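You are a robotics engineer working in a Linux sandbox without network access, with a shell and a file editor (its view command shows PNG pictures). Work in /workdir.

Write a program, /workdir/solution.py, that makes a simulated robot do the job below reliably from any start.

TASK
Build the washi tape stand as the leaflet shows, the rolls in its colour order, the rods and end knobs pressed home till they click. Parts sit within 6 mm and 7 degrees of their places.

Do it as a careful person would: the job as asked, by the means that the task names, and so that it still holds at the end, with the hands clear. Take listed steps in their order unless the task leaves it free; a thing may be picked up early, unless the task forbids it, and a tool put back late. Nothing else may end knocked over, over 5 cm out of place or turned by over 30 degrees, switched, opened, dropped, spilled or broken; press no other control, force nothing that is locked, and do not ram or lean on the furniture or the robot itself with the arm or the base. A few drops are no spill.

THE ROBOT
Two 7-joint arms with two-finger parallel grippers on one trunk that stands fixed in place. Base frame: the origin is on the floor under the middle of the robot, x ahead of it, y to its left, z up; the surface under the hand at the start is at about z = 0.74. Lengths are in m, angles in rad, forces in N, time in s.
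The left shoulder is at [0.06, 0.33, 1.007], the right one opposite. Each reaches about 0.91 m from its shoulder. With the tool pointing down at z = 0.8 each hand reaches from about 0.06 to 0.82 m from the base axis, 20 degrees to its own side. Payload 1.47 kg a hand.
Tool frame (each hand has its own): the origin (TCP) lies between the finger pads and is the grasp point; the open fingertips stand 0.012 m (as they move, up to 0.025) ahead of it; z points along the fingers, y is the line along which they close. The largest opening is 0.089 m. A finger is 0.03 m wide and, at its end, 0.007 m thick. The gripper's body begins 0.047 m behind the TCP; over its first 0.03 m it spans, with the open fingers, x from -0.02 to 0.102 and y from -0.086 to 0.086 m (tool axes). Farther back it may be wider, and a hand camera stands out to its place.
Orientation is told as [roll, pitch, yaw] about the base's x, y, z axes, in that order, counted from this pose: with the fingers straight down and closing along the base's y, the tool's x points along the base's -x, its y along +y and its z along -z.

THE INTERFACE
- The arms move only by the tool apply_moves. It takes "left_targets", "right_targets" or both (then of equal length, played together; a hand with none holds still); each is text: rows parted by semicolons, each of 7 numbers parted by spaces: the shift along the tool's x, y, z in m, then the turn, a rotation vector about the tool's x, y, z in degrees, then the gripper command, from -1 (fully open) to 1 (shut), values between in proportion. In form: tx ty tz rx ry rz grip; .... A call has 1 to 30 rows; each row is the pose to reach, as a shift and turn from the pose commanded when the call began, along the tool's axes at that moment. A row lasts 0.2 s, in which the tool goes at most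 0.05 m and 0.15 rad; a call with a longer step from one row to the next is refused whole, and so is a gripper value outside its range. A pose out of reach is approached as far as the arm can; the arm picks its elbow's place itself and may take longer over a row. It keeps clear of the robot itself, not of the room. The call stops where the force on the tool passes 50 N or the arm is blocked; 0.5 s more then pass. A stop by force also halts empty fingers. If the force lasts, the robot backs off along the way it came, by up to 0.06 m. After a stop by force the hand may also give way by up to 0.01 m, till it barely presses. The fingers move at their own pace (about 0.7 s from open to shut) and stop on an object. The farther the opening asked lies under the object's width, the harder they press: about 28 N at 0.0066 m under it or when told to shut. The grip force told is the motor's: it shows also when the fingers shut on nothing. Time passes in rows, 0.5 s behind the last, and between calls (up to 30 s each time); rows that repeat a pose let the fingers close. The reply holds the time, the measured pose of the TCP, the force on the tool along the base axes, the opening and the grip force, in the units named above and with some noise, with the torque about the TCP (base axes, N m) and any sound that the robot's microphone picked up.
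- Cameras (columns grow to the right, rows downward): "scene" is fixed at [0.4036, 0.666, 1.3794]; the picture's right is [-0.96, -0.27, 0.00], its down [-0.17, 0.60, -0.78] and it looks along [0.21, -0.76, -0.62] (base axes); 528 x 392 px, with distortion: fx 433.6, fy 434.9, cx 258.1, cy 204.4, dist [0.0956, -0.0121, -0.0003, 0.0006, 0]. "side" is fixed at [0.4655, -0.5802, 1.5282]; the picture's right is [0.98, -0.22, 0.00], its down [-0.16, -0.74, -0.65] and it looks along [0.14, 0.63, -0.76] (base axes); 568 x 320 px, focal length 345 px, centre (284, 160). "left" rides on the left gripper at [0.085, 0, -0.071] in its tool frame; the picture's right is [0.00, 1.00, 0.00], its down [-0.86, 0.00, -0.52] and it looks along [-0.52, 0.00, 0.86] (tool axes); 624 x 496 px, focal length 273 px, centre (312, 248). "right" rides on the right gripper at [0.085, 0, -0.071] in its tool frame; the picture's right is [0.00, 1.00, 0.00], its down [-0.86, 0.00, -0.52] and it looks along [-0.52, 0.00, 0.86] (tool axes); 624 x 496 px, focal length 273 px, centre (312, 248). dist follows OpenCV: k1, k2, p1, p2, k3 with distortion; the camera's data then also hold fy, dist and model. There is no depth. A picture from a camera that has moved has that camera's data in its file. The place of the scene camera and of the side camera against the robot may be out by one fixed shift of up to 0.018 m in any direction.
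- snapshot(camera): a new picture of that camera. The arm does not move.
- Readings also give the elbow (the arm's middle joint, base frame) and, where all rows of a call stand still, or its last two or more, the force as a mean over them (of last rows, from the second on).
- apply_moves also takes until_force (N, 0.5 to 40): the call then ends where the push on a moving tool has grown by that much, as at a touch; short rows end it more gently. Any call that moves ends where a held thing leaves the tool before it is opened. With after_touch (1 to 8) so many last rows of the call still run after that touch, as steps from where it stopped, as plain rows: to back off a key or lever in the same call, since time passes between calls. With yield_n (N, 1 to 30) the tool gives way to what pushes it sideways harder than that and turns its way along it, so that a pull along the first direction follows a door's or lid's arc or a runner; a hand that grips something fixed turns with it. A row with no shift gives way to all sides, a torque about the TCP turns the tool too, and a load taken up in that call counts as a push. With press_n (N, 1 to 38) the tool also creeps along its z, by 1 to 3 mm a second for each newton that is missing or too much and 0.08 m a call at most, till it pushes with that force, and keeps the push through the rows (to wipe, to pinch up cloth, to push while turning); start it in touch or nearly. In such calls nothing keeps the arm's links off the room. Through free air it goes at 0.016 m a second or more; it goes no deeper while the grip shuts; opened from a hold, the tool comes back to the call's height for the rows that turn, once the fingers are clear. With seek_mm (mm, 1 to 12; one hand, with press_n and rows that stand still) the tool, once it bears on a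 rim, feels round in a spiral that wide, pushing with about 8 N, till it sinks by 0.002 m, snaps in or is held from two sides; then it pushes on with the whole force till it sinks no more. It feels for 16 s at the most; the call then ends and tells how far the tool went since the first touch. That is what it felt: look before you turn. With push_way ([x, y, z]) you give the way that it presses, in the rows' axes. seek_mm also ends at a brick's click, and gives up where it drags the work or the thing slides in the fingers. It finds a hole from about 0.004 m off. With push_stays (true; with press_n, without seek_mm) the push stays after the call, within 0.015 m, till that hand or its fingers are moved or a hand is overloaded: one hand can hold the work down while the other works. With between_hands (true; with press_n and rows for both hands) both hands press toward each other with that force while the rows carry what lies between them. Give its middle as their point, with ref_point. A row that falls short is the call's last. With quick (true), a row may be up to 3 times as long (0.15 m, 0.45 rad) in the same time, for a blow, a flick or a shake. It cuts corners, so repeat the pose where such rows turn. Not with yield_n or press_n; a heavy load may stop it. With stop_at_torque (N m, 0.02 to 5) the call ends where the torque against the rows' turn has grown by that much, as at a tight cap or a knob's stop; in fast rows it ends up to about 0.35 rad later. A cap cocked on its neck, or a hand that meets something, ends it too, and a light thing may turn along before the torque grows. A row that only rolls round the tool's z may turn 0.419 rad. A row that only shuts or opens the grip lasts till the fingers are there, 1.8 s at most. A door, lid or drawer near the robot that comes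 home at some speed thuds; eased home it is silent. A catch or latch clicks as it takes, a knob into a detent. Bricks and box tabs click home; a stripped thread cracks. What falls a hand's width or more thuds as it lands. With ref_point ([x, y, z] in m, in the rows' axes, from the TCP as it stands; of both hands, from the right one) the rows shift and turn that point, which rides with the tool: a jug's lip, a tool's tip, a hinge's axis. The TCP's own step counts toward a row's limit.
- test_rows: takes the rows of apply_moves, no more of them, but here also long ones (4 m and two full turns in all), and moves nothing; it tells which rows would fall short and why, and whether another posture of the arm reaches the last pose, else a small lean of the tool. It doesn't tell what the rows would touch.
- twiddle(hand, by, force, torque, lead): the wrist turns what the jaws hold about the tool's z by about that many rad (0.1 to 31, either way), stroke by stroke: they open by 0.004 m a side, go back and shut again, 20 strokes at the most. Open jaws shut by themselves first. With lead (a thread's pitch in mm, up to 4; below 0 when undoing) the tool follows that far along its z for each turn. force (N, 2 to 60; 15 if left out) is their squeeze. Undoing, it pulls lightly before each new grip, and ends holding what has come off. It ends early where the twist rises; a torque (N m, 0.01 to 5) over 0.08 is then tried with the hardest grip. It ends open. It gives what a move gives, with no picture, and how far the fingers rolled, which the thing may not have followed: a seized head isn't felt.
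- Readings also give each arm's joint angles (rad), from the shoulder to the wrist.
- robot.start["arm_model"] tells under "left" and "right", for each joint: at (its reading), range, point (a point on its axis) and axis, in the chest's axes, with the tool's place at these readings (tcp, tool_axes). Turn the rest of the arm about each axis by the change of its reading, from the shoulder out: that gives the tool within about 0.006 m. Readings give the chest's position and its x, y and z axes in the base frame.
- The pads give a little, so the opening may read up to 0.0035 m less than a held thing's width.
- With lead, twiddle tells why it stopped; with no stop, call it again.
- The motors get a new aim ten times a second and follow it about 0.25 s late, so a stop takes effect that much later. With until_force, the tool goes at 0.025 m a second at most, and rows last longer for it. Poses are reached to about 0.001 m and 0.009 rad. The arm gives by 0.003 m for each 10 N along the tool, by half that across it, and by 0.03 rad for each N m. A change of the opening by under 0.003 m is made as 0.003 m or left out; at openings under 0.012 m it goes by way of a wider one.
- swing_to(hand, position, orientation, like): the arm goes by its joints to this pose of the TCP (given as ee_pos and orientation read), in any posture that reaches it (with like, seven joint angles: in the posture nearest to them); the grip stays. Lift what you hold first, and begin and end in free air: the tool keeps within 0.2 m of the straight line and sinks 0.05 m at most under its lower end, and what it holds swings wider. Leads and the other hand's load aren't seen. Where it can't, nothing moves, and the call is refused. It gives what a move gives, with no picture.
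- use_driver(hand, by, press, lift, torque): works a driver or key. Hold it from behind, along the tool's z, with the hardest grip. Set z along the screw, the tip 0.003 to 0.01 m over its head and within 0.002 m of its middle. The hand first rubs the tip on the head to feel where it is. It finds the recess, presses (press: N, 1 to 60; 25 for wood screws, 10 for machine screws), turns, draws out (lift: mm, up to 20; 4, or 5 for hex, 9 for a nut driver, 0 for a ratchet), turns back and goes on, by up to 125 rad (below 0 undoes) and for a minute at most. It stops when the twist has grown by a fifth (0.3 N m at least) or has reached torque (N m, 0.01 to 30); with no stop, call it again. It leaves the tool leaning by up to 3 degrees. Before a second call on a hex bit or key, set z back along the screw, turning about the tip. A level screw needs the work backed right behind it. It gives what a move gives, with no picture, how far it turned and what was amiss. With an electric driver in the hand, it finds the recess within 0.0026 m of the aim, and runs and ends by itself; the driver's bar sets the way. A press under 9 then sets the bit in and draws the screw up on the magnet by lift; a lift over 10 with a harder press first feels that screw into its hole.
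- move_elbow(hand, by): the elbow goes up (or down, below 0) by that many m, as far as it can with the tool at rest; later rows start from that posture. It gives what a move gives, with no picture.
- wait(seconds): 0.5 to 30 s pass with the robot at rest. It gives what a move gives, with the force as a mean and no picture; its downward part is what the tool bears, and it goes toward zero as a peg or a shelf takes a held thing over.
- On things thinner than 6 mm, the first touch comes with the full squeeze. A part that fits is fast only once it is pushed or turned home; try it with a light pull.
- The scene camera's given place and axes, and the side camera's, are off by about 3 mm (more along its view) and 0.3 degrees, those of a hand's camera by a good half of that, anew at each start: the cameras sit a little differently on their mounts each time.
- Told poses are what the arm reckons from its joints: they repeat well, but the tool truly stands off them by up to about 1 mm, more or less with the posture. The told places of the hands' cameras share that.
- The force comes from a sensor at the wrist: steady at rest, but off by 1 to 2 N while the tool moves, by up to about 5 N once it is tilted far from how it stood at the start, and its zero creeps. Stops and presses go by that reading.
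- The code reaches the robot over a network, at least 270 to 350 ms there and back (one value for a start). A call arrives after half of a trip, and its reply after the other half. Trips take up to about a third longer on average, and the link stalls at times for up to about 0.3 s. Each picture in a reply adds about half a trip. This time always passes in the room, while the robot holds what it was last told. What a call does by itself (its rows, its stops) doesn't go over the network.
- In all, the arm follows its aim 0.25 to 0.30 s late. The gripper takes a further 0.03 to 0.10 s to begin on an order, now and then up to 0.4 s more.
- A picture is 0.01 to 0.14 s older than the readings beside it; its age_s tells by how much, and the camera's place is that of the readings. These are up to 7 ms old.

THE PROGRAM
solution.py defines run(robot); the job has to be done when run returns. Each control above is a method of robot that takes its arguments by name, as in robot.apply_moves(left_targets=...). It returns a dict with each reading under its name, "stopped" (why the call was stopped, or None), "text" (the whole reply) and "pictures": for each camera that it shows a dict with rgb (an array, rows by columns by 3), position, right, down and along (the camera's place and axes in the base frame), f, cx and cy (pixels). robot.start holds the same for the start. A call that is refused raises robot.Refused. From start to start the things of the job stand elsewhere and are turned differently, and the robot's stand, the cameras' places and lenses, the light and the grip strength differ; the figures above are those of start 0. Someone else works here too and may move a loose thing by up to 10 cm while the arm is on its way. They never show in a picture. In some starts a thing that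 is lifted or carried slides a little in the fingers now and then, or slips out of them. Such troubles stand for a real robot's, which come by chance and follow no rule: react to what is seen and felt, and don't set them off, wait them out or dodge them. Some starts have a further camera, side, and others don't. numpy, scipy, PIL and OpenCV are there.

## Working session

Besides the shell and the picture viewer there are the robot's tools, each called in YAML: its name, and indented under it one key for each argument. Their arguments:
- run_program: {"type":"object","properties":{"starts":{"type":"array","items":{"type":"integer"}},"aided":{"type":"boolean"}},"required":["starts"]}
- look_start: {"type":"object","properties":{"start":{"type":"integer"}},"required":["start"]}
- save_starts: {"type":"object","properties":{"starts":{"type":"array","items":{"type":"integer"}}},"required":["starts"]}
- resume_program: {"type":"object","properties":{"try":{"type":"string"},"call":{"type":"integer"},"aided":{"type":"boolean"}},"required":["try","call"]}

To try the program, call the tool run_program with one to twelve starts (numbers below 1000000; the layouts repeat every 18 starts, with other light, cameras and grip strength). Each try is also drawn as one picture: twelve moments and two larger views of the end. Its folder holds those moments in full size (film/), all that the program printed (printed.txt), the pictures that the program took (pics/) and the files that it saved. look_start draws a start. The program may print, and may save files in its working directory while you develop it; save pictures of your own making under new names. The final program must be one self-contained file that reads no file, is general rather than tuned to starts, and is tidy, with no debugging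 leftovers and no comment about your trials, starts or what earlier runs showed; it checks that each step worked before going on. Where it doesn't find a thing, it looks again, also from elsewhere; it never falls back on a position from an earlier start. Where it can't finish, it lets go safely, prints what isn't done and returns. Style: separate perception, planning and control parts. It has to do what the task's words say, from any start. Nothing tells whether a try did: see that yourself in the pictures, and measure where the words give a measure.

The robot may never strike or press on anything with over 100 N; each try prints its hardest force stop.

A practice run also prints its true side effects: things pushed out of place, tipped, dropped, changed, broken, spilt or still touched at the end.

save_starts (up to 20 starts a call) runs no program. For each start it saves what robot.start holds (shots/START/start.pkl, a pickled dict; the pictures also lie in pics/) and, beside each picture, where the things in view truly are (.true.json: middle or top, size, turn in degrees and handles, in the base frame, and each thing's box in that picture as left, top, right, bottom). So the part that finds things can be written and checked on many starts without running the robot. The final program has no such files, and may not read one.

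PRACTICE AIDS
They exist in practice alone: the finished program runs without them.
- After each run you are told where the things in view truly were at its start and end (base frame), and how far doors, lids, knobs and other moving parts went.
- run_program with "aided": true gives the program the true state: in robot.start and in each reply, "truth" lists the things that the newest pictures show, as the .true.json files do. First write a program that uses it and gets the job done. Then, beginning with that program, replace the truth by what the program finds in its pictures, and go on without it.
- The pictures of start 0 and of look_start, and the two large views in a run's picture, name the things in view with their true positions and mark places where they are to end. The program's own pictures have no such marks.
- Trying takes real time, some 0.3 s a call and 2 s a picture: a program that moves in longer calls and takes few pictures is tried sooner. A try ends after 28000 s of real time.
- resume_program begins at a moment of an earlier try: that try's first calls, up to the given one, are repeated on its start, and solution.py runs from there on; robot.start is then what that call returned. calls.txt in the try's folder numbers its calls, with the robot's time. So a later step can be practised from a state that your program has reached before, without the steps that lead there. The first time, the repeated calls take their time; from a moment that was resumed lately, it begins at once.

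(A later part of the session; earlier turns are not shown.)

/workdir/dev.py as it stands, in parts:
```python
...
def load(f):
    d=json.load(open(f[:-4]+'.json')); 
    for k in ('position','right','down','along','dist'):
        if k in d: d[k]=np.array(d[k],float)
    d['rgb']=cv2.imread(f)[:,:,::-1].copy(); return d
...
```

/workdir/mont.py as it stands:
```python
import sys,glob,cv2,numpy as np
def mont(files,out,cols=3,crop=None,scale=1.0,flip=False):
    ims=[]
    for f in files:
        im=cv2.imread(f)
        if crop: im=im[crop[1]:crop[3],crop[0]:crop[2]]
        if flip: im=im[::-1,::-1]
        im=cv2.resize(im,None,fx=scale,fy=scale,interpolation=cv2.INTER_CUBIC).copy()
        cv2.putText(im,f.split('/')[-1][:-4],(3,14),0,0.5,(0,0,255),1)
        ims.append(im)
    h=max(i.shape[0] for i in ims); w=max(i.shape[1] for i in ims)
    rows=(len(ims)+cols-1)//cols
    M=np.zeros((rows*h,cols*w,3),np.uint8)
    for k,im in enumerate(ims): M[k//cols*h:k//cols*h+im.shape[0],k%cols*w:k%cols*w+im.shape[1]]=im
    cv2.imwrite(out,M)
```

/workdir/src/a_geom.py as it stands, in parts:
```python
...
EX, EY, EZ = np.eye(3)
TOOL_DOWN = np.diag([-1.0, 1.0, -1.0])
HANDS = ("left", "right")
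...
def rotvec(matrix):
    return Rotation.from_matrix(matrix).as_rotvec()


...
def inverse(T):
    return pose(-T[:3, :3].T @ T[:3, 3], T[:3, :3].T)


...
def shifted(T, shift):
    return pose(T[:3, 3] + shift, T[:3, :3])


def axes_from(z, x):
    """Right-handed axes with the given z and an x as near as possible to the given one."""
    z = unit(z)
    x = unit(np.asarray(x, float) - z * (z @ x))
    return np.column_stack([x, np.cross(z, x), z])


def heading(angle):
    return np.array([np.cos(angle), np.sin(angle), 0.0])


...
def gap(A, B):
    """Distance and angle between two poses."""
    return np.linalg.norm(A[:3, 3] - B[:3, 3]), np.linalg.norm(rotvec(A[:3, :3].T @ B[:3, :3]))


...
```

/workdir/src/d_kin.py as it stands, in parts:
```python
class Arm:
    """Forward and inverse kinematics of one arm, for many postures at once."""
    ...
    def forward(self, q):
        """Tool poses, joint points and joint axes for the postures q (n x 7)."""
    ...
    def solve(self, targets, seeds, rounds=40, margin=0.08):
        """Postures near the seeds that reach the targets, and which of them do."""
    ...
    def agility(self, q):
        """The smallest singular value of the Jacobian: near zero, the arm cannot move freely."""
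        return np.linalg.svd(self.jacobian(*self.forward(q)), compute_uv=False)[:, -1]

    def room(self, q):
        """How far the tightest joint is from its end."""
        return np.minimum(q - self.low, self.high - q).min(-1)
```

```bash
cd /workdir; cat > ex2.py <<'E'
np.set_printoptions(precision=4,suppress=True,linewidth=200)
def ori2R(o): return Rotation.from_euler('xyz',o).as_matrix()@TOOL_DOWN
def R2ori(R): return Rotation.from_matrix(R@TOOL_DOWN).as_euler('xyz')
class A:
    def __init__(s,robot):
        s.r=robot; s.last=robot.start; s.g={'left':-1,'right':-1}; s.arms={h:Arm(robot.start,h) for h in HANDS}
    def pose(s,h): return pose(s.last[h+'_ee_pos'],ori2R(s.last[h+'_orientation']))
    def q(s,h): return np.array(s.last[h+'_joint angles'])
    def show(s,h,tag=''):
        L=s.last
        extra=[l for l in L['text'].split('\n') if not l.startswith(('left_','right_','chest','time','left joints','right joints'))]
        print(tag,L['time'],h,L[h+'_ee_pos'],L[h+'_orientation'],'F',L[h+'_ft_force'],'T',L[h+'_torque'],'o',L[h+'_opening'],L[h+'_gripper_force'],L['stopped'] or '',extra or '')
    def move(s,h,T,g=None,step=0.03,hold=1,**kw):
        if g is not None: s.g[h]=g
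        g=s.g[h]
        D=inverse(s.pose(h))@T; d=D[:3,3]; rv=rotvec(D[:3,:3])
        n=int(min(30-hold,max(1,np.ceil(np.linalg.norm(d)/step),np.ceil(np.linalg.norm(rv)/0.12))))
        rows=[' '.join('%.5f'%v for v in [*(d*k/n),*np.degrees(rv*k/n),g]) for k in range(1,n+1)]
        rows+=[rows[-1]]*hold
        s.last=s.r.apply_moves(**{h+'_targets':'; '.join(rows)},**kw)
        s.show(h,'move')
        return s.last
    def rel(s,h,d,**kw): return s.move(h,shifted(s.pose(h),d),**kw)
    def rows(s,h,n=10,**kw):
        s.last=s.r.apply_moves(**{h+'_targets':'; '.join(['0 0 0 0 0 0 %.4f'%s.g[h]]*n)},**kw); s.show(h,'rows')
    def grip(s,h,g):
        s.g[h]=g
        s.last=s.r.apply_moves(**{h+'_targets':'0 0 0 0 0 0 %.4f'%g})
        s.show(h,'grip')
    def open(s,h,w): s.grip(h,1-2*w/0.089)
    def wait(s,h,t=0.5): s.last=s.r.wait(seconds=t); s.show(h,'wait')
    def snap(s,c): return s.r.snapshot(camera=c)
    def truth(s,name,c='scene'):
        r=[t for t in s.snap(c)['truth'] if t['name'] in name]
        for t in r: print('   truth',t['name'],t['centre'],t['yaw'],t['tilt'],t['foot_top_z'])
        return r
    def best(s,h,T,n=200):
        a=s.arms[h]; rng=np.random.default_rng(0)
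        seeds=rng.uniform([-1.5,-0.8,-1.2,1,-2,0,-3],[1.5,0.8,1.2,2.6,2,2,3],(n,7))
        q,ok=a.solve(T,seeds); q=q[ok]
        el=a.forward(q)[1][:,3,2]
        sc=np.minimum(a.agility(q)/0.1,1)+np.minimum(a.room(q)/0.5,1)+np.minimum((el-1.0)/0.2,1)-0.05*np.abs(q[:,[0,2,4]]).sum(1)-0.05*np.abs(q-s.q(h)).sum(1)
        return q[sc.argmax()]
    def swing(s,h,T):
        q=s.best(h,T)
        s.last=s.r.swing_to(hand=h,position=[float(v) for v in T[:3,3]],orientation=[float(v) for v in R2ori(T[:3,:3])],like=[float(v) for v in q])
        s.show(h,'swing'); print('    like',q,'got',s.q(h),'err',gap(T,s.pose(h)))
E
cat src/a_geom.py src/d_kin.py ex2.py > solution.py; cat >> solution.py <<'E'
def run(robot):
    a=A(robot)
    T={t['name']:np.array(t['centre']) for t in robot.start['truth']}
    b=T['stand base']
    a.swing('left',pose([0.35,0.45,1.05],TOOL_DOWN))
    R=ori2R([0,0,np.pi/2])
    a.swing('right',pose(b+[0,-0.105,0.13],R))
    a.move('right',pose(b+[0,-0.105,0.1],R),g=1)
    a.move('right',pose(b+[0,-0.105,0.028],R),g=1)
    a.move('right',pose(b+[0,-0.085,0.028],R),step=0.002,until_force=20)
    a.wait('right')
    a.truth(['stand base','project board'])
    a.rel('right',[0,-0.01,0])
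    a.rel('right',[0,0,0.1])
E
```

```text
(no output)
```

run_program:
  starts: [10]
  aided: true

```text
start 10: the program ran to its end; ended at 25 s after 9 calls; force stops 0; side effects: none; picture: runs/006_start10/film.png
truly, at the start (base frame, m): upright middle [0.305, 0.001, 0.757], turned -90.0 degrees; washi roll middle [0.507, -0.335, 0.755], turned -162.0 degrees; washi roll middle [0.432, 0.126, 0.756], turned 145.0 degrees; washi roll middle [0.414, -0.274, 0.756], turned 1.0 degrees; washi roll middle [0.48, -0.135, 0.756], turned 90.0 degrees; washi roll middle [0.27, -0.13, 0.756], turned -98.0 degrees; washi roll middle [0.38, 0.21, 0.756], turned 10.0 degrees; washi roll middle [0.527, -0.217, 0.756], turned -166.0 degrees; washi roll middle [0.396, -0.14, 0.756], turned -30.0 degrees; washi roll middle [0.307, -0.329, 0.756], turned 141.0 degrees; long rod middle [0.48, 0.25, 0.809], turned 90.0 degrees; end knob middle [0.295, 0.23, 0.757], turned 90.0 degrees; short rod middle [0.53, 0.076, 0.761], turned 75.0 degrees; end knob middle [0.295, 0.155, 0.757], turned 90.0 degrees; stand base middle [0.45, 0.0, 0.764], turned -90.0 degrees; project board middle [0.39, 0.0, 0.752], turned -90.0 degrees
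truly, at the end (base frame, m): upright middle [0.305, 0.001, 0.757], turned -90.0 degrees; washi roll middle [0.507, -0.335, 0.755], turned -162.0 degrees; washi roll middle [0.432, 0.126, 0.756], turned 145.0 degrees; washi roll middle [0.414, -0.274, 0.756], turned 1.0 degrees; washi roll middle [0.48, -0.135, 0.756], turned 90.0 degrees; washi roll middle [0.27, -0.13, 0.756], turned -98.0 degrees; washi roll middle [0.38, 0.21, 0.756], turned 10.0 degrees; washi roll middle [0.527, -0.217, 0.756], turned -166.0 degrees; washi roll middle [0.396, -0.14, 0.756], turned -30.0 degrees; washi roll middle [0.307, -0.329, 0.756], turned 141.0 degrees; long rod middle [0.48, 0.25, 0.809], turned 90.0 degrees; end knob middle [0.295, 0.23, 0.757], turned 90.0 degrees; short rod middle [0.538, 0.077, 0.761], turned 3.0 degrees; end knob middle [0.295, 0.155, 0.757], turned 90.0 degrees; stand base middle [0.45, 0.009, 0.764], turned -90.0 degrees; project board middle [0.39, 0.0, 0.752], turned -90.0 degrees
swing 6.7 left [0.3496, 0.4503, 1.0495] [0.0, -0.004, 0.002] F [0.3, 0.3, 0.1] T [-0.03, 0.05, 0.01] o 0.0888 0.0  
    like [-0.844  -0.6087  0.3378  2.3135  0.193   1.4126  2.5469] got [-0.846 -0.613  0.337  2.318  0.195  1.41   2.545] err (np.float64(0.0007071067811864697), np.float64(0.004472135358714546))
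swing 13.1 right [0.4501, -0.1044, 0.894] [-0.004, 0.002, 1.569] F [-0.1, -0.4, -0.2] T [0.06, -0.01, 0.0] o 0.0888 0.0  
    like [ 0.5273  0.0269 -0.0042  2.2318 -0.      0.8828  2.0944] got [ 0.737  0.028 -0.213  2.232  0.003  0.881  2.096] err (np.float64(0.0006082762530298097), np.float64(0.004817925759949952))
move 14.6 right [0.4498, -0.1054, 0.864] [0.003, 0.0, 1.571] F [-0.1, -0.1, 0.0] T [0.03, -0.01, 0.0] o 0.0 22.7  
move 16.2 right [0.4501, -0.1054, 0.7918] [0.003, -0.002, 1.571] F [-0.4, 0.0, 0.2] T [0.0, -0.05, 0.0] o 0.0 22.8  
move 19.5 right [0.4497, -0.085, 0.7923] [0.003, 0.0, 1.571] F [-0.4, -2.8, 0.6] T [-0.03, -0.01, 0.0] o 0.0 21.7  
wait 20.9 right [0.4497, -0.085, 0.7923] [0.003, 0.0, 1.571] F [-0.3, -2.9, 0.5] T [0.0, 0.01, 0.0] o 0.0 21.9  
   truth stand base [0.45, 0.009, 0.764] -90.0 0 [0.749, 0.78]
   truth project board [0.39, 0.0, 0.752] -90.0 0 [0.74, 0.765]
move 22.7 right [0.4495, -0.0947, 0.7924] [0.003, -0.002, 1.571] F [-0.1, -0.2, 0.2] T [0.03, -0.01, -0.01] o 0.0 22.6  
move 24.6 right [0.449, -0.0946, 0.8923] [0.002, -0.002, 1.569] F [0.0, -0.1, -0.2] T [0.01, 0.01, 0.0] o 0.0 22.1
```

```bash
cd /workdir; python3 -c "
import pickle,cv2,numpy as np
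from scipy.spatial.transform import Rotation
ims=[]
for i in range(18):
    s=pickle.load(open(f'shots/{i}/start.pkl','rb'))
    for h in ('left','right'):
        p=s['pictures'][h]; R=Rotation.from_euler('xyz',s[h+'_orientation']).as_matrix()@np.diag([-1,1,-1.])
        if i<6: print(i,h,(R.T@(p['position']-s[h+'_ee_pos'])).round(4),(R.T@p['along']).round(3),p['f'],p['cx'],p['cy'],'dist' in p)
    ims.append(cv2.resize(s['pictures']['right']['rgb'][270:496,0:624],None,fx=1.5,fy=1.5,interpolation=cv2.INTER_CUBIC))
M=np.vstack([np.hstack(ims[k:k+2]) for k in range(0,6,2)])
cv2.imwrite('v/a.png',M[:,:,::-1])
"
```

```text
0 left [ 0.0848 -0.0002 -0.0693] [-0.517  0.     0.856] 272.9 312.0 248.0 False
0 right [ 0.0852 -0.0002 -0.0718] [-0.516 -0.001  0.856] 272.9 312.0 248.0 False
1 left [ 0.0848  0.0001 -0.0696] [-0.517 -0.     0.856] 272.9 312.0 248.0 False
1 right [ 0.0849 -0.0003 -0.0717] [-0.517 -0.     0.856] 272.9 312.0 248.0 False
2 left [ 0.085   0.0002 -0.0695] [-0.518  0.     0.855] 272.9 312.0 248.0 False
2 right [ 0.0848 -0.0002 -0.0718] [-0.518  0.001  0.856] 272.9 312.0 248.0 False
3 left [ 0.0852  0.     -0.0698] [-0.518  0.     0.856] 272.9 312.0 248.0 False
3 right [ 0.0856 -0.0001 -0.0716] [-0.517 -0.001  0.856] 272.9 312.0 248.0 False
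4 left [ 0.0854 -0.0001 -0.0693] [-0.518  0.001  0.855] 272.9 312.0 248.0 False
4 right [ 0.0853 -0.0001 -0.0721] [-0.518  0.001  0.855] 272.9 312.0 248.0 False
5 left [ 0.0852  0.0001 -0.0694] [-0.517  0.001  0.856] 272.9 312.0 248.0 False
5 right [ 0.0852  0.0007 -0.072 ] [-0.517  0.002  0.856] 272.9 312.0 248.0 False
```

View /workdir/v/a.png

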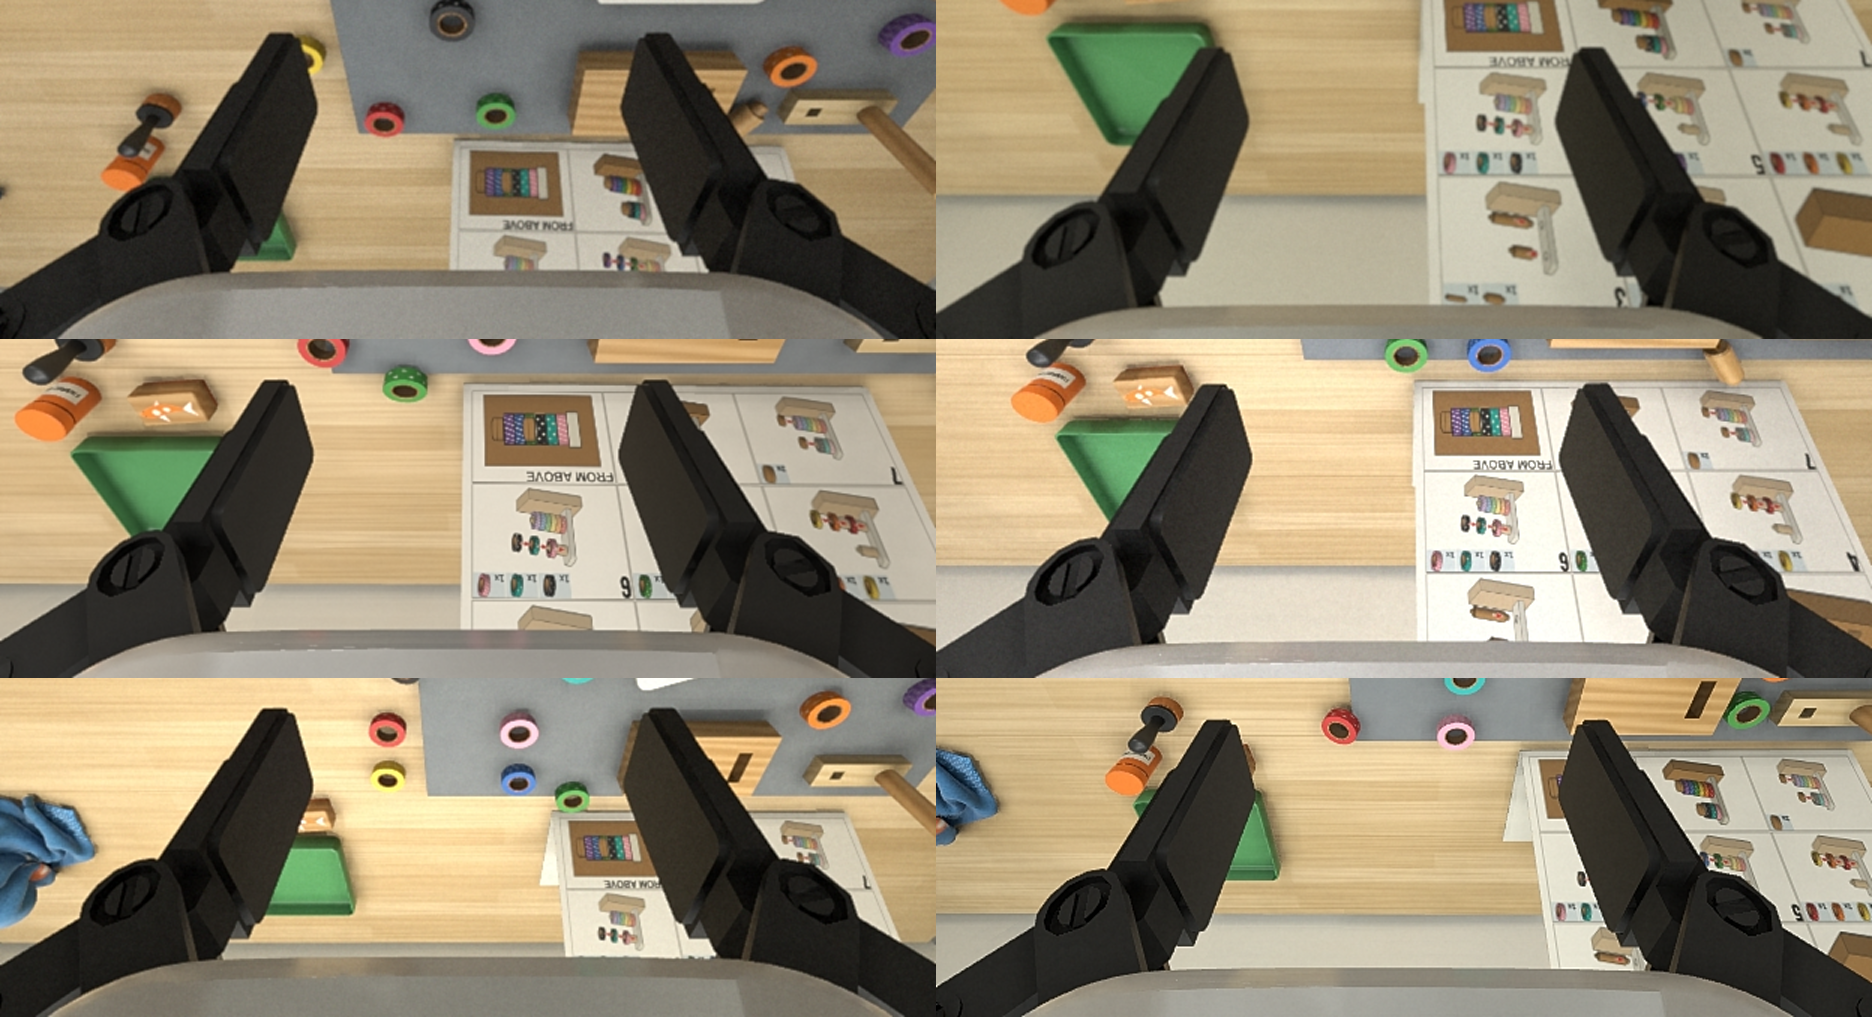

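```bash
cd /workdir; cat src/a_geom.py src/d_kin.py ex2.py > solution.py; cat >> solution.py <<'E'
def run(robot):
    a=A(robot)
    T={t['name']:np.array(t['centre']) for t in robot.start['truth']}
    b=T['stand base']
    a.swing('left',pose([0.35,0.45,1.05],TOOL_DOWN))
    R=axes_from(-EZ,EY)
    p=np.array([0.305,-0.075+0.100,0.749+0.0255])
    a.swing('right',pose(p+[0,0,0.12],R))
    a.move('right',pose(p+[0,0,0.03],R),g=-0.5)
    a.snap('right')
    a.move('right',pose(p,R),step=0.01)
    a.grip('right',1)
    a.snap('right')
    a.rel('right',[0,0,0.15])
    a.truth(['upright'],'right')
    R=axes_from(EY,EZ)
    p=np.array([b[0],b[1]+0.048-0.0177,0.78+0.100])
    a.swing('right',pose(p+[0,0,0.1],R))
    a.move('right',pose(p+[0,0,0.01],R))
    a.move('right',pose(p+[0,0,0.006],R))
    a.truth(['upright','stand base'],'right')
    a.move('right',pose(p+[0,0,-0.03],R),step=0.002,until_force=10)
    a.wait('right')
    a.truth(['upright','stand base'],'right')
    a.snap('scene')
E
```

```text
(no output)
```

run_program:
  starts: [10]
  aided: true

```text
start 10: the program ran to its end; ended at 32 s after 17 calls; force stops 0; side effects: washi upright is still touched; picture: runs/007_start10/film.png
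truly, at the start (base frame, m): upright middle [0.305, 0.001, 0.757], turned -90.0 degrees; washi roll middle [0.507, -0.335, 0.755], turned -162.0 degrees; washi roll middle [0.432, 0.126, 0.756], turned 145.0 degrees; washi roll middle [0.414, -0.274, 0.756], turned 1.0 degrees; washi roll middle [0.48, -0.135, 0.756], turned 90.0 degrees; washi roll middle [0.27, -0.13, 0.756], turned -98.0 degrees; washi roll middle [0.38, 0.21, 0.756], turned 10.0 degrees; washi roll middle [0.527, -0.217, 0.756], turned -166.0 degrees; washi roll middle [0.396, -0.14, 0.756], turned -30.0 degrees; washi roll middle [0.307, -0.329, 0.756], turned 141.0 degrees; long rod middle [0.48, 0.25, 0.809], turned 90.0 degrees; end knob middle [0.295, 0.23, 0.757], turned 90.0 degrees; short rod middle [0.53, 0.076, 0.761], turned 75.0 degrees; end knob middle [0.295, 0.155, 0.757], turned 90.0 degrees; stand base middle [0.45, 0.0, 0.764], turned -90.0 degrees; project board middle [0.39, 0.0, 0.752], turned -90.0 degrees
truly, at the end (base frame, m): upright middle [0.451, 0.046, 0.856], turned -96.0 degrees; washi roll middle [0.507, -0.335, 0.755], turned -162.0 degrees; washi roll middle [0.432, 0.126, 0.756], turned 145.0 degrees; washi roll middle [0.414, -0.274, 0.756], turned 1.0 degrees; washi roll middle [0.48, -0.135, 0.756], turned 90.0 degrees; washi roll middle [0.27, -0.13, 0.756], turned -98.0 degrees; washi roll middle [0.38, 0.21, 0.756], turned 10.0 degrees; washi roll middle [0.527, -0.217, 0.756], turned -166.0 degrees; washi roll middle [0.396, -0.14, 0.756], turned -30.0 degrees; washi roll middle [0.307, -0.329, 0.756], turned 141.0 degrees; long rod middle [0.48, 0.25, 0.809], turned 90.0 degrees; end knob middle [0.295, 0.23, 0.757], turned 90.0 degrees; short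 rod middle [0.538, 0.077, 0.761], turned 3.0 degrees; end knob middle [0.295, 0.155, 0.757], turned 90.0 degrees; stand base middle [0.45, 0.0, 0.764], turned -90.0 degrees; project board middle [0.39, 0.0, 0.752], turned -90.0 degrees
0.195  1.414  2.546] err (np.float64(0.0004123105625617476), np.float64(0.0028284268890438886))
swing 10.1 right [0.3053, 0.0251, 0.8942] [-0.003, 0.0, -1.569] F [-0.1, -0.2, -0.1] T [0.03, -0.01, 0.0] o 0.0888 0.0  
    like [ 0.9696 -0.0331 -0.0027  2.3001 -0.0003  0.8745 -0.6033] got [ 1.023 -0.03  -0.059  2.297  0.002  0.876 -0.609] err (np.float64(0.00043588989435405833), np.float64(0.0034966823610346706))
move 11.9 right [0.3049, 0.0246, 0.8047] [0.005, -0.003, -1.569] F [-0.2, -0.2, 0.3] T [0.02, -0.04, 0.0] o 0.067 0.1  
move 14.3 right [0.3057, 0.0253, 0.7742] [-0.003, 0.004, -1.578] F [0.0, -0.3, 0.0] T [0.04, 0.0, 0.0] o 0.067 0.1  
grip 16.2 right [0.3056, 0.0254, 0.7744] [-0.002, 0.002, -1.576] F [-0.1, -0.3, 0.1] T [0.04, -0.03, 0.0] o 0.05 28.0  
move 19.0 right [0.3049, 0.0254, 0.9248] [0.0, 0.001, -1.577] F [0.1, -0.2, -0.8] T [0.04, 0.01, -0.01] o 0.05 27.0  
   truth upright [0.305, 0.001, 0.907] -90.0 0 [0.899, 0.915]
solution.py:204: UserWarning: Gimbal lock detected. Setting third angle to zero since it is not possible to uniquely determine all angles.
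  a.swing('right',pose(p+[0,0,0.1],R))
swing 23.3 right [0.4502, 0.0305, 0.9801] [-0.208, 1.571, -1.78] F [-0.1, 0.2, -0.4] T [-0.08, 0.0, -0.01] o 0.05 27.8  
    like [ 0.3174  0.201  -0.003   2.3435  1.8341  1.3961 -2.5677] got [ 0.333  0.199 -0.017  2.344  1.838  1.395 -2.566] err (np.float64(0.00029999999999998084), np.float64(0.0012207833362855409))
move 25.2 right [0.4492, 0.0303, 0.8899] [-0.443, 1.571, -2.012] F [0.0, 0.2, -0.5] T [-0.06, -0.01, 0.01] o 0.05 28.3  
move 26.5 right [0.4509, 0.03, 0.8857] [-0.481, 1.571, -2.053] F [0.2, 0.2, -0.5] T [-0.06, 0.0, 0.05] o 0.05 27.9  
   truth upright [0.451, 0.046, 0.861] -89.0 90 [0.785, 0.937]
   truth stand base [0.45, 0.0, 0.764] -90.0 0 [0.749, 0.78]
move 29.2 right [0.4507, 0.0305, 0.8809] [-0.452, 1.571, -2.017] F [0.1, 0.4, 0.1] T [-0.01, -0.03, 0.03] o 0.05 27.6 stopped in row 7 (right hand): the force on the tool changed by as much as was asked; the commanded pose now lies on the row's line, as far along as the tool got ["stopped in row 7 (right hand): the force on the tool changed by as much as was asked; the commanded pose now lies on the row's line, as far along as the tool got"]
wait 30.6 right [0.4507, 0.0304, 0.8809] [-0.386, 1.571, -1.955] F [0.1, 0.5, 0.2] T [-0.03, -0.02, 0.03] o 0.05 27.7  
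   truth upright [0.451, 0.046, 0.856] -96.0 89 [0.78, 0.932]
   truth stand base [0.45, 0.0, 0.764] -90.0 0 [0.749, 0.78]
```

```bash
cd /workdir; python3 -c "
from mont import *
fs=sorted(f for f in glob.glob('runs/007_start10/pics/*.png') if '000_' not in f)
mont(fs,'v/a.png',3,None,1.0)
"
```

```text
(no output)
```

View /workdir/v/a.png

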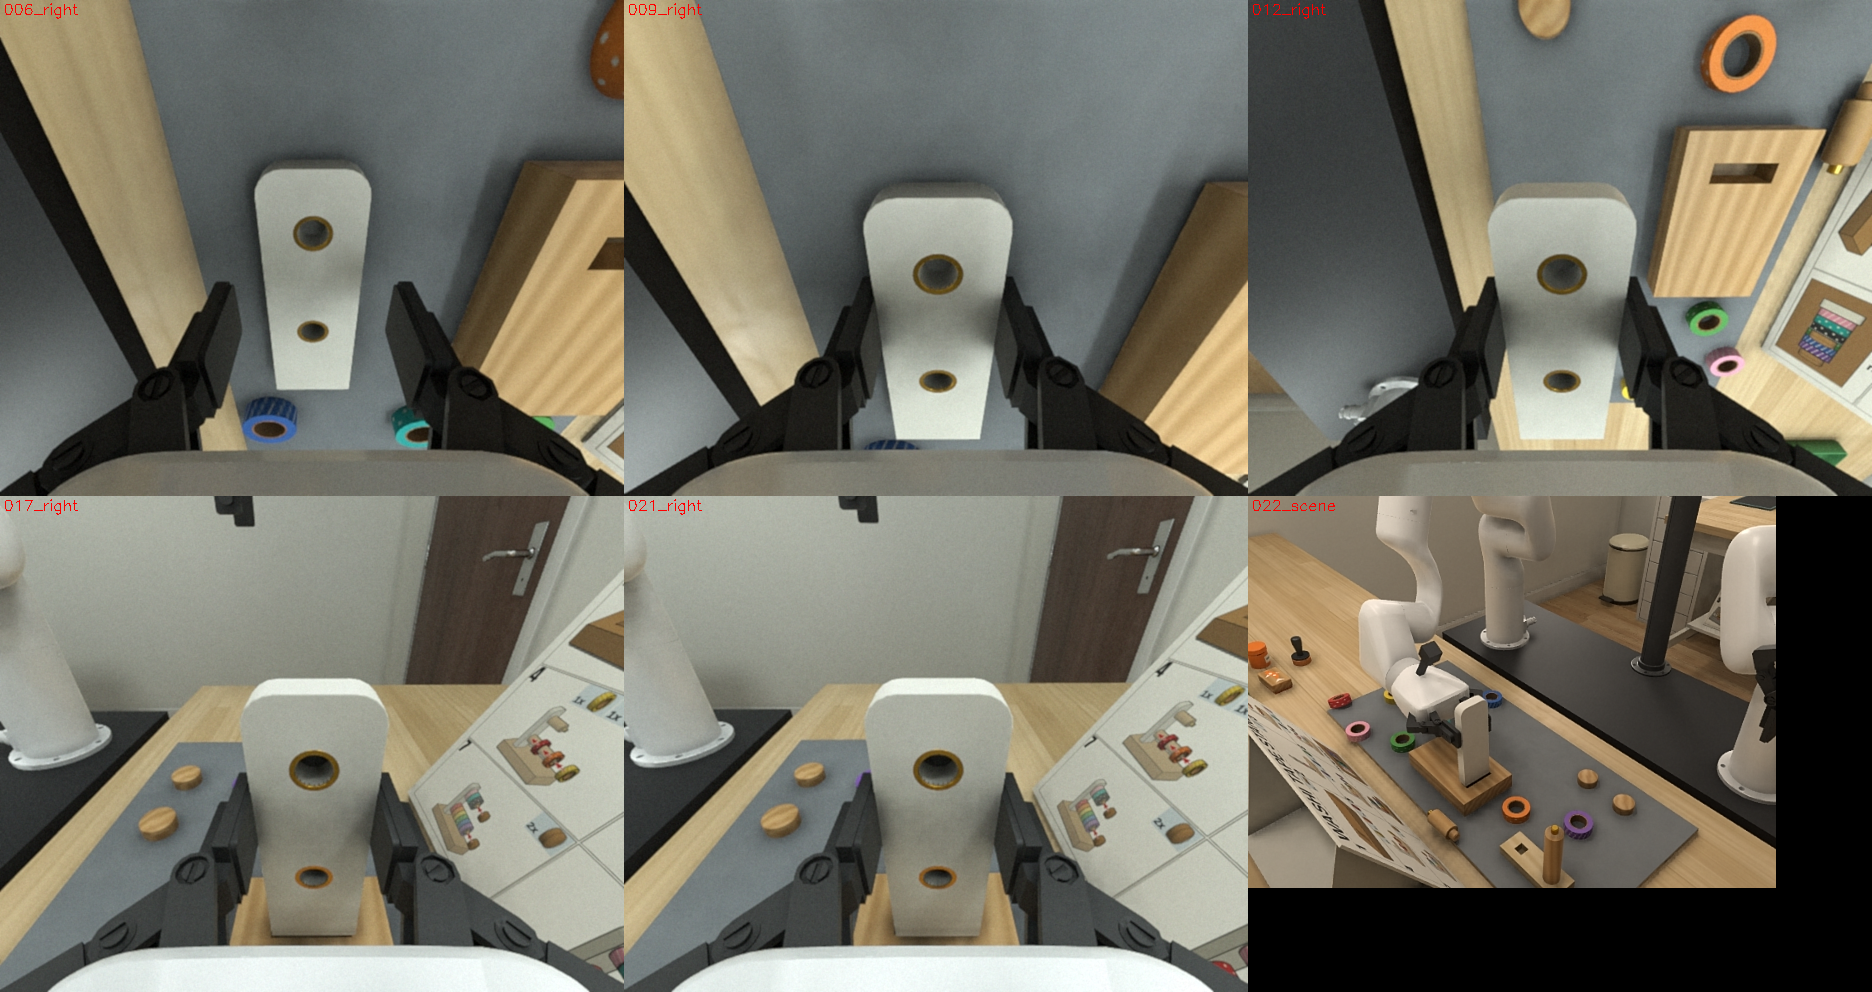

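```bash
cd /workdir; tail -5 runs/007_start10/calls.txt; cat src/a_geom.py src/d_kin.py ex2.py > solution.py; cat >> solution.py <<'E'
def run(robot):
    a=A(robot); a.g['right']=1
    a.show('right')
    def raw(d,hold=1,**kw):
        R=a.pose('right')[:3,:3]; d=R.T@np.array(d)
        a.last=robot.apply_moves(right_targets='; '.join(['%.5f %.5f %.5f 0 0 0 1'%tuple(d)]*(1+hold)),**kw); a.show('right',str(R@d))
    raw([0,0,0.004])
    for k in range(4): raw([0.0003,0,0])
    for k in range(8): raw([-0.0003,0,0])
    raw([0.0006,0,0])
    for k in range(3): raw([0,0.0005,0],hold=0)
    a.wait('right')
    a.truth(['upright','stand base'],'right')
    a.rel('right',[0,0,-0.035],step=0.002,until_force=10)
    a.truth(['upright','stand base'],'right')
E
```

```text
13 26.9 s snapshot
14 29.2 s apply_moves
15 30.6 s wait
16 30.9 s snapshot
17 31.5 s snapshot
```

resume_program:
  try: "runs/007_start10"
  call: 15
  aided: true

```text
start 10: the program ran to its end; ended at 59 s after 21 calls; force stops 0; side effects: washi upright is still touched; picture: runs/008_start10/film.png
truly, at the start (base frame, m): upright middle [0.305, 0.001, 0.757], turned -90.0 degrees; washi roll middle [0.507, -0.335, 0.755], turned -162.0 degrees; washi roll middle [0.432, 0.126, 0.756], turned 145.0 degrees; washi roll middle [0.414, -0.274, 0.756], turned 1.0 degrees; washi roll middle [0.48, -0.135, 0.756], turned 90.0 degrees; washi roll middle [0.27, -0.13, 0.756], turned -98.0 degrees; washi roll middle [0.38, 0.21, 0.756], turned 10.0 degrees; washi roll middle [0.527, -0.217, 0.756], turned -166.0 degrees; washi roll middle [0.396, -0.14, 0.756], turned -30.0 degrees; washi roll middle [0.307, -0.329, 0.756], turned 141.0 degrees; long rod middle [0.48,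 0.25, 0.809], turned 90.0 degrees; end knob middle [0.295, 0.23, 0.757], turned 90.0 degrees; short rod middle [0.53, 0.076, 0.761], turned 75.0 degrees; end knob middle [0.295, 0.155, 0.757], turned 90.0 degrees; stand base middle [0.45, 0.0, 0.764], turned -90.0 degrees; project board middle [0.39, 0.0, 0.752], turned -90.0 degrees
truly, at the end (base frame, m): upright middle [0.45, 0.048, 0.832], turned -104.0 degrees; washi roll middle [0.507, -0.335, 0.755], turned -162.0 degrees; washi roll middle [0.432, 0.126, 0.756], turned 145.0 degrees; washi roll middle [0.414, -0.274, 0.756], turned 1.0 degrees; washi roll middle [0.48, -0.135, 0.756], turned 90.0 degrees; washi roll middle [0.27, -0.13, 0.756], turned -98.0 degrees; washi roll middle [0.38, 0.21, 0.756], turned 10.0 degrees; washi roll middle [0.527, -0.217, 0.756], turned -166.0 degrees; washi roll middle [0.396, -0.14, 0.756], turned -30.0 degrees; washi roll middle [0.307, -0.329, 0.756], turned 141.0 degrees; long rod middle [0.48, 0.25, 0.809], turned 90.0 degrees; end knob middle [0.295, 0.23, 0.757], turned 90.0 degrees; short rod middle [0.538, 0.077, 0.761], turned 3.0 degrees; end knob middle [0.295, 0.155, 0.757], turned 90.0 degrees; stand base middle [0.45, 0.0, 0.764], turned -90.0 degrees; project board middle [0.39, 0.0, 0.752], turned -90.0 degrees
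      0.    ] 38.4 right [0.4508, 0.0305, 0.8848] [-0.484, 1.571, -2.054] F [-0.1, 0.3, -0.7] T [-0.04, -0.01, 0.0] o 0.05 27.5  
[-0.0003 -0.      0.    ] 39.7 right [0.4508, 0.0305, 0.8848] [-0.475, 1.571, -2.044] F [0.1, 0.3, -0.9] T [0.0, -0.01, 0.02] o 0.05 27.6  
[-0.0003 -0.     -0.    ] 41.0 right [0.4508, 0.0305, 0.8848] [-0.483, 1.571, -2.052] F [0.0, 0.2, -0.9] T [-0.01, -0.01, 0.01] o 0.05 27.6  
[-0.0003 -0.      0.    ] 42.3 right [0.4508, 0.0305, 0.8848] [-0.478, 1.571, -2.048] F [-0.1, 0.3, -0.9] T [-0.01, -0.01, -0.01] o 0.05 28.0  
[-0.0003  0.     -0.    ] 43.6 right [0.4508, 0.0305, 0.8848] [-0.484, 1.571, -2.054] F [0.0, 0.2, -0.7] T [-0.03, -0.01, 0.01] o 0.05 27.7  
[-0.0003 -0.      0.    ] 44.9 right [0.4496, 0.0304, 0.8847] [-0.415, 1.571, -1.986] F [0.3, 0.1, -0.6] T [-0.05, -0.01, 0.06] o 0.05 27.7  
[-0.0003  0.      0.    ] 46.2 right [0.4496, 0.0304, 0.8846] [-0.482, 1.571, -2.052] F [0.4, 0.3, -0.7] T [-0.03, -0.02, 0.07] o 0.05 27.8  
[-0.0003 -0.     -0.    ] 47.5 right [0.4496, 0.0304, 0.8847] [-0.468, 1.571, -2.038] F [0.2, 0.2, -0.7] T [-0.03, -0.02, 0.04] o 0.05 27.6  
[0.0006 0.     0.    ] 48.8 right [0.4496, 0.0304, 0.8846] [-0.48, 1.571, -2.051] F [0.3, 0.3, -0.7] T [-0.03, -0.01, 0.05] o 0.05 28.2  
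[-0.      0.0005 -0.    ] 49.9 right [0.4496, 0.0304, 0.8847] [-0.463, 1.571, -2.033] F [0.4, 0.2, -0.8] T [-0.02, -0.01, 0.08] o 0.05 27.9  
[-0.      0.0005  0.    ] 51.0 right [0.4501, 0.0313, 0.8844] [-0.544, 1.571, -2.115] F [0.3, -0.1, -0.7] T [-0.03, -0.01, 0.06] o 0.05 28.0  
[ 0.      0.0005 -0.    ] 52.1 right [0.4502, 0.0311, 0.8844] [-0.461, 1.571, -2.03] F [0.4, 0.3, -0.7] T [-0.03, -0.01, 0.07] o 0.05 27.6  
wait 53.5 right [0.4502, 0.0311, 0.8844] [-0.491, 1.571, -2.059] F [0.4, 0.2, -0.7] T [-0.04, -0.01, 0.07] o 0.05 28.2  
   truth upright [0.451, 0.047, 0.859] -99.0 89 [0.783, 0.936]
   truth stand base [0.45, 0.0, 0.764] -90.0 0 [0.749, 0.78]
move 58.5 right [0.4499, 0.032, 0.857] [-3.1, 1.566, 1.615] F [-0.1, 0.6, 1.0] T [0.02, -0.01, 0.07] o 0.05 27.6 stopped in row 18 (right hand): the force on the tool changed by as much as was asked; the commanded pose now lies on the row's line, as far along as the tool got ["stopped in row 18 (right hand): the force on the tool changed by as much as was asked; the commanded pose now lies on the row's line, as far along as the tool got"]
   truth upright [0.45, 0.048, 0.832] -105.0 90 [0.756, 0.908]
   truth stand base [0.45, 0.0, 0.764] -90.0 0 [0.749, 0.78]
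```

```bash
cd /workdir; tail -3 runs/008_start10/calls.txt; cat src/a_geom.py src/d_kin.py ex2.py > solution.py; cat >> solution.py <<'E'
import warnings; warnings.simplefilter('ignore')
def run(robot):
    a=A(robot); a.g['right']=1
    b=np.array([0.45,0,0.764])
    a.open('right',0.07)
    a.rel('right',[0,-0.05,0.0])
    a.rel('right',[-0.05,-0.03,0.12])
    a.truth(['upright'],'right')
    z=heading(0.6); R=axes_from(z,EZ)
    p=np.array([0.48,0.25,0.830])-0.008*z
    a.swing('left',pose([0.25,0.55,1.05],TOOL_DOWN))
    a.swing('right',pose(p-0.06*z+[0,0,0.13],R))
    a.move('right',pose(p-0.06*z,R),g=-0.2)
    a.snap('right')
    a.move('right',pose(p,R),step=0.01)
    a.grip('right',1)
    a.truth(['long rod'],'right')
    a.rel('right',[0,0,0.03],step=0.005)
    a.rel('right',[0,0,0.14])
    a.truth(['long rod'],'right')
    R=axes_from(-EZ,-EY)
    p=np.array([b[0],b[1]+0.040-0.065,0.814+0.008])
    a.swing('right',pose(p+[0,-0.1,0.15],R))
    a.move('right',pose(p+[0,-0.03,0.0],R))
    a.truth(['long rod','upright'],'right')
    RL=axes_from([0,-1,-1],-EZ); pl=np.array([b[0],b[1]+0.056,0.819])
    a.swing('left',pose(pl+[0,0.1,0.12],RL))
    a.move('left',pose(pl+[0,0.04,0.03],RL),g=-0.6)
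    a.snap('left')
    a.move('left',pose(pl,RL),step=0.01)
    a.grip('left',1)
    a.truth(['long rod','upright','stand base'],'right')
    a.snap('scene')
E
```

```text
34 53.8 s snapshot
35 58.5 s apply_moves
36 58.9 s snapshot
```

resume_program:
  try: "runs/008_start10"
  call: 35
  aided: true

```text
start 10: the program crashed; ended at 66 s after 6 calls; force stops 0; side effects: none; picture: runs/009_start10/film.png
truly, at the start (base frame, m): upright middle [0.305, 0.001, 0.757], turned -90.0 degrees; washi roll middle [0.507, -0.335, 0.755], turned -162.0 degrees; washi roll middle [0.432, 0.126, 0.756], turned 145.0 degrees; washi roll middle [0.414, -0.274, 0.756], turned 1.0 degrees; washi roll middle [0.48, -0.135, 0.756], turned 90.0 degrees; washi roll middle [0.27, -0.13, 0.756], turned -98.0 degrees; washi roll middle [0.38, 0.21, 0.756], turned 10.0 degrees; washi roll middle [0.527, -0.217, 0.756], turned -166.0 degrees; washi roll middle [0.396, -0.14, 0.756], turned -30.0 degrees; washi roll middle [0.307, -0.329, 0.756], turned 141.0 degrees; long rod middle [0.48, 0.25, 0.809], turned 90.0 degrees; end knob middle [0.295, 0.23, 0.757], turned 90.0 degrees; short rod middle [0.53, 0.076, 0.761], turned 75.0 degrees; end knob middle [0.295, 0.155, 0.757], turned 90.0 degrees; stand base middle [0.45, 0.0, 0.764], turned -90.0 degrees; project board middle [0.39, 0.0, 0.752], turned -90.0 degrees
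truly, at the end (base frame, m): upright middle [0.45, 0.048, 0.832], turned -123.0 degrees; washi roll middle [0.507, -0.335, 0.755], turned -162.0 degrees; washi roll middle [0.432, 0.126, 0.756], turned 145.0 degrees; washi roll middle [0.414, -0.274, 0.756], turned 1.0 degrees; washi roll middle [0.48, -0.135, 0.756], turned 90.0 degrees; washi roll middle [0.27, -0.13, 0.756], turned -98.0 degrees; washi roll middle [0.38, 0.21, 0.756], turned 10.0 degrees; washi roll middle [0.527, -0.217, 0.756], turned -166.0 degrees; washi roll middle [0.396, -0.14, 0.756], turned -30.0 degrees; washi roll middle [0.307, -0.329, 0.756], turned 141.0 degrees; long rod middle [0.48, 0.25, 0.809], turned 90.0 degrees; end knob middle [0.295, 0.23, 0.757], turned 90.0 degrees; short rod middle [0.538, 0.077, 0.761], turned 3.0 degrees; end knob middle [0.295, 0.155, 0.757], turned 90.0 degrees; stand base middle [0.45, 0.0, 0.764], turned -90.0 degrees; project board middle [0.39, 0.0, 0.752], turned -90.0 degrees
grip 59.8 right [0.45, 0.0318, 0.8567] [-3.093, 1.567, 1.62] F [0.5, 0.1, 0.4] T [-0.05, -0.02, 0.08] o 0.0699 0.1  
move 61.3 right [0.4495, -0.0181, 0.8571] [3.14, 1.567, 1.571] F [0.4, 0.5, 0.5] T [-0.08, -0.01, 0.07] o 0.0699 0.1  
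move 63.4 right [0.3999, -0.0479, 0.9769] [-1.937, 1.571, 2.775] F [0.6, 0.0, 0.4] T [-0.05, -0.01, 0.1] o 0.0703 0.1  
   truth upright [0.45, 0.048, 0.832] -123.0 90 [0.756, 0.908]
swing 65.6 left [0.2498, 0.55, 1.0496] [0.0, -0.002, 0.0] F [0.1, 0.4, 0.1] T [-0.05, 0.01, 0.0] o 0.0888 0.1  
    like [-0.8521 -0.6502 -0.0047  2.3725 -0.0029  1.419   2.2861] got [-0.859 -0.651  0.     2.375  0.     1.417  2.283] err (np.float64(0.0004472135954999211), np.float64(0.0019999999999999996))
Traceback (most recent call last):
  File "solution.py", line 198, in run
    a.swing('right',pose(p-0.06*z+[0,0,0.13],R))
    ~~~~~~~^^^^^^^^^^^^^^^^^^^^^^^^^^^^^^^^^^^^^
  File "solution.py", line 185, in swing
    s.last=s.r.swing_to(hand=h,position=[float(v) for v in T[:3,3]],orientation=[float(v) for v in R2ori(T[:3,:3])],like=[float(v) for v in q])
           ~~~~~~~~~~~~^^^^^^^^^^^^^^^^^^^^^^^^^^^^^^^^^^^^^^^^^^^^^^^^^^^^^^^^^^^^^^^^^^^^^^^^^^^^^^^^^^^^^^^^^^^^^^^^^^^^^^^^^^^^^^^^^^^^^^^^
Refused: it found no way there; nothing moved
```

```bash
cd /workdir; cp solution.py exp_rod.py; tail -3 runs/009_start10/calls.txt; cat src/a_geom.py src/d_kin.py ex2.py > solution.py; cat >> solution.py <<'E'
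import warnings; warnings.simplefilter('ignore')
def run(robot):
    a=A(robot)
    for hd in (0.6,0.9,1.2,1.5):
        z=heading(hd); R=axes_from(z,EZ)
        p=np.array([0.48,0.25,0.830])-0.008*z
        T=pose(p-0.06*z+[0,0,0.13],R)
        q=a.best('right',T); print(hd,a.q('right'),q)
        D=inverse(a.pose('right'))@T
        r=robot.test_rows(right_targets=' '.join('%.4f'%v for v in [*D[:3,3],*np.degrees(rotvec(D[:3,:3])),0])); print(r)
        try: a.swing('right',T)
        except robot.Refused as e: print(e)
E
```

```text
38 63.4 s apply_moves
39 63.8 s snapshot
40 65.6 s swing_to
```

resume_program:
  try: "runs/009_start10"
  call: 40

```text
start 10: the program ran to its end; ended at 81 s after 8 calls; force stops 0; side effects: washi upright is still touched; picture: runs/010_start10/film.png
truly, at the start (base frame, m): upright middle [0.305, 0.001, 0.757], turned -90.0 degrees; washi roll middle [0.507, -0.335, 0.755], turned -162.0 degrees; washi roll middle [0.432, 0.126, 0.756], turned 145.0 degrees; washi roll middle [0.414, -0.274, 0.756], turned 1.0 degrees; washi roll middle [0.48, -0.135, 0.756], turned 90.0 degrees; washi roll middle [0.27, -0.13, 0.756], turned -98.0 degrees; washi roll middle [0.38, 0.21, 0.756], turned 10.0 degrees; washi roll middle [0.527, -0.217, 0.756], turned -166.0 degrees; washi roll middle [0.396, -0.14, 0.756], turned -30.0 degrees; washi roll middle [0.307, -0.329, 0.756], turned 141.0 degrees; long rod middle [0.48, 0.25, 0.809], turned 90.0 degrees; end knob middle [0.295, 0.23, 0.757], turned 90.0 degrees; short rod middle [0.53, 0.076, 0.761], turned 75.0 degrees; end knob middle [0.295, 0.155, 0.757], turned 90.0 degrees; stand base middle [0.45, 0.0, 0.764], turned -90.0 degrees; project board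 middle [0.39, 0.0, 0.752], turned -90.0 degrees
truly, at the end (base frame, m): upright middle [0.45, 0.07, 0.832], turned 163.0 degrees; washi roll middle [0.507, -0.335, 0.755], turned -162.0 degrees; washi roll middle [0.43, 0.131, 0.756], turned 147.0 degrees; washi roll middle [0.414, -0.274, 0.756], turned 1.0 degrees; washi roll middle [0.48, -0.135, 0.756], turned 90.0 degrees; washi roll middle [0.27, -0.13, 0.756], turned -98.0 degrees; washi roll middle [0.38, 0.21, 0.756], turned 10.0 degrees; washi roll middle [0.527, -0.217, 0.756], turned -166.0 degrees; washi roll middle [0.396, -0.14, 0.756], turned -30.0 degrees; washi roll middle [0.307, -0.329, 0.756], turned 141.0 degrees; long rod middle [0.48, 0.25, 0.809], turned 90.0 degrees; end knob middle [0.295, 0.23, 0.757], turned 90.0 degrees; short rod middle [0.538, 0.077, 0.761], turned 3.0 degrees; end knob middle [0.295, 0.155, 0.757], turned 90.0 degrees; stand base middle [0.461, 0.024, 0.764], turned -76.0 degrees; project board middle [0.39, 0.0, 0.752], turned -90.0 degrees
0.6 [ 0.204  0.035 -0.087  2.574  1.674  1.515 -2.611] [ 1.488   0.8134 -0.3191  2.0067  0.7149 -1.1592 -0.0454]
{'stopped': None, 'text': 'right hand would fall short: row 1 (row 1: joint 5, 7 at its end (1 is at the shoulder); short by 0.092 m and 0.349 rad; another posture of the arm reaches the last pose)', 'right hand would fall short': 'row 1 (row 1: joint 5, 7 at its end (1 is at the shoulder); short by 0.092 m and 0.349 rad; another posture of the arm reaches the last pose)', 'pictures': {}}
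it found no way there; nothing moved
0.9 [ 0.204  0.035 -0.087  2.574  1.674  1.515 -2.611] [ 0.9848  0.7228 -0.0015  2.1396  0.0871 -1.2926 -0.0232]
{'stopped': None, 'text': 'right hand would fall short: row 1 (row 1: joint 5, 7 at its end (1 is at the shoulder); short by 0.025 m and 0.07 rad; another posture of the arm reaches the last pose)', 'right hand would fall short': 'row 1 (row 1: joint 5, 7 at its end (1 is at the shoulder); short by 0.025 m and 0.07 rad; another posture of the arm reaches the last pose)', 'pictures': {}}
swing 72.8 right [0.4378, 0.1962, 0.9603] [1.126, 1.571, -1.112] F [0.5, 0.7, 0.5] T [-0.06, 0.03, 0.0] o 0.0699 0.1  
    like [ 0.9848  0.7228 -0.0015  2.1396  0.0871 -1.2926 -0.0232] got [ 1.932  1.435 -1.325  2.187  0.154 -1.162  1.265] err (np.float64(0.0006162286415220771), np.float64(0.0035984222301045617))
1.2 [ 1.932  1.435 -1.325  2.187  0.154 -1.162  1.265] [ 0.4057  0.7962  0.3883  2.0832 -0.5402 -1.1754 -0.0857]
{'stopped': None, 'text': 'every row is in reach', 'every row is in reach': '', 'pictures': {}}
swing 76.4 right [0.4557, 0.187, 0.9606] [-1.82, 1.566, 2.52] F [0.0, 1.4, 0.8] T [-0.05, 0.04, -0.03] o 0.0699 0.1  
    like [ 0.4057  0.7962  0.3883  2.0832 -0.5402 -1.1754 -0.0857] got [ 0.4    0.798  0.396  2.082 -0.539 -1.173 -0.086] err (np.float64(0.0007868954430506466), np.float64(0.005053839265133375))
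1.5 [ 0.4    0.798  0.396  2.082 -0.539 -1.173 -0.086] [ 0.8588  0.465  -0.2405  2.0304  2.2176  1.2276 -2.56  ]
{'stopped': None, 'text': 'every row is in reach', 'every row is in reach': '', 'pictures': {}}
swing 81.1 right [0.4756, 0.1829, 0.9644] [1.742, 1.564, 0.099] F [-0.4, 0.3, 3.9] T [-0.42, 0.11, -0.01] o 0.0699 0.1  
    like [ 0.8588  0.465  -0.2405  2.0304  2.2176  1.2276 -2.56  ] got [ 0.864  0.459 -0.244  2.028  2.217  1.223 -2.559] err (np.float64(0.004478907095273145), np.float64(0.006940509649700459))
```

```bash
cd /workdir; cat src/a_geom.py src/d_kin.py ex2.py > solution.py; cat >> solution.py <<'E'
import warnings; warnings.simplefilter('ignore')
def run(robot):
    a=A(robot)
    b=np.array([0.45,0,0.764])
    R=axes_from(-EZ,-EY)
    a.swing('right',pose([0.45,-0.05,1.02],R))
    a.move('right',pose([0.536,0.075,1.0],R),g=0.1)
    a.move('right',pose([0.536,0.075,0.84],R))
    a.truth(['short rod'],'right')
    a.move('right',pose([0.538,0.075,0.776],R),step=0.01)
    a.grip('right',1)
    a.truth(['short rod'],'right')
    a.rel('right',[0,0,0.2])
    a.truth(['short rod'],'right')
    a.move('right',pose([0.45,-0.04,0.98],R))
    a.move('right',pose([0.45,-0.02,0.878+0.015],R))
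    a.truth(['short rod','upright'],'right')
    RL=axes_from([0,-1,-1],-EZ); pl=np.array([b[0],b[1]+0.056,0.883])
    a.swing('left',pose(pl+[0,0.1,0.14],RL))
    a.move('left',pose(pl+[0,0.03,0.04],RL),g=-0.6)
    a.snap('left')
    a.move('left',pose(pl,RL),step=0.01)
    a.grip('left',1)
    a.truth(['short rod','upright','stand base'],'right')
    a.snap('scene')
E
```

```text
(no output)
```

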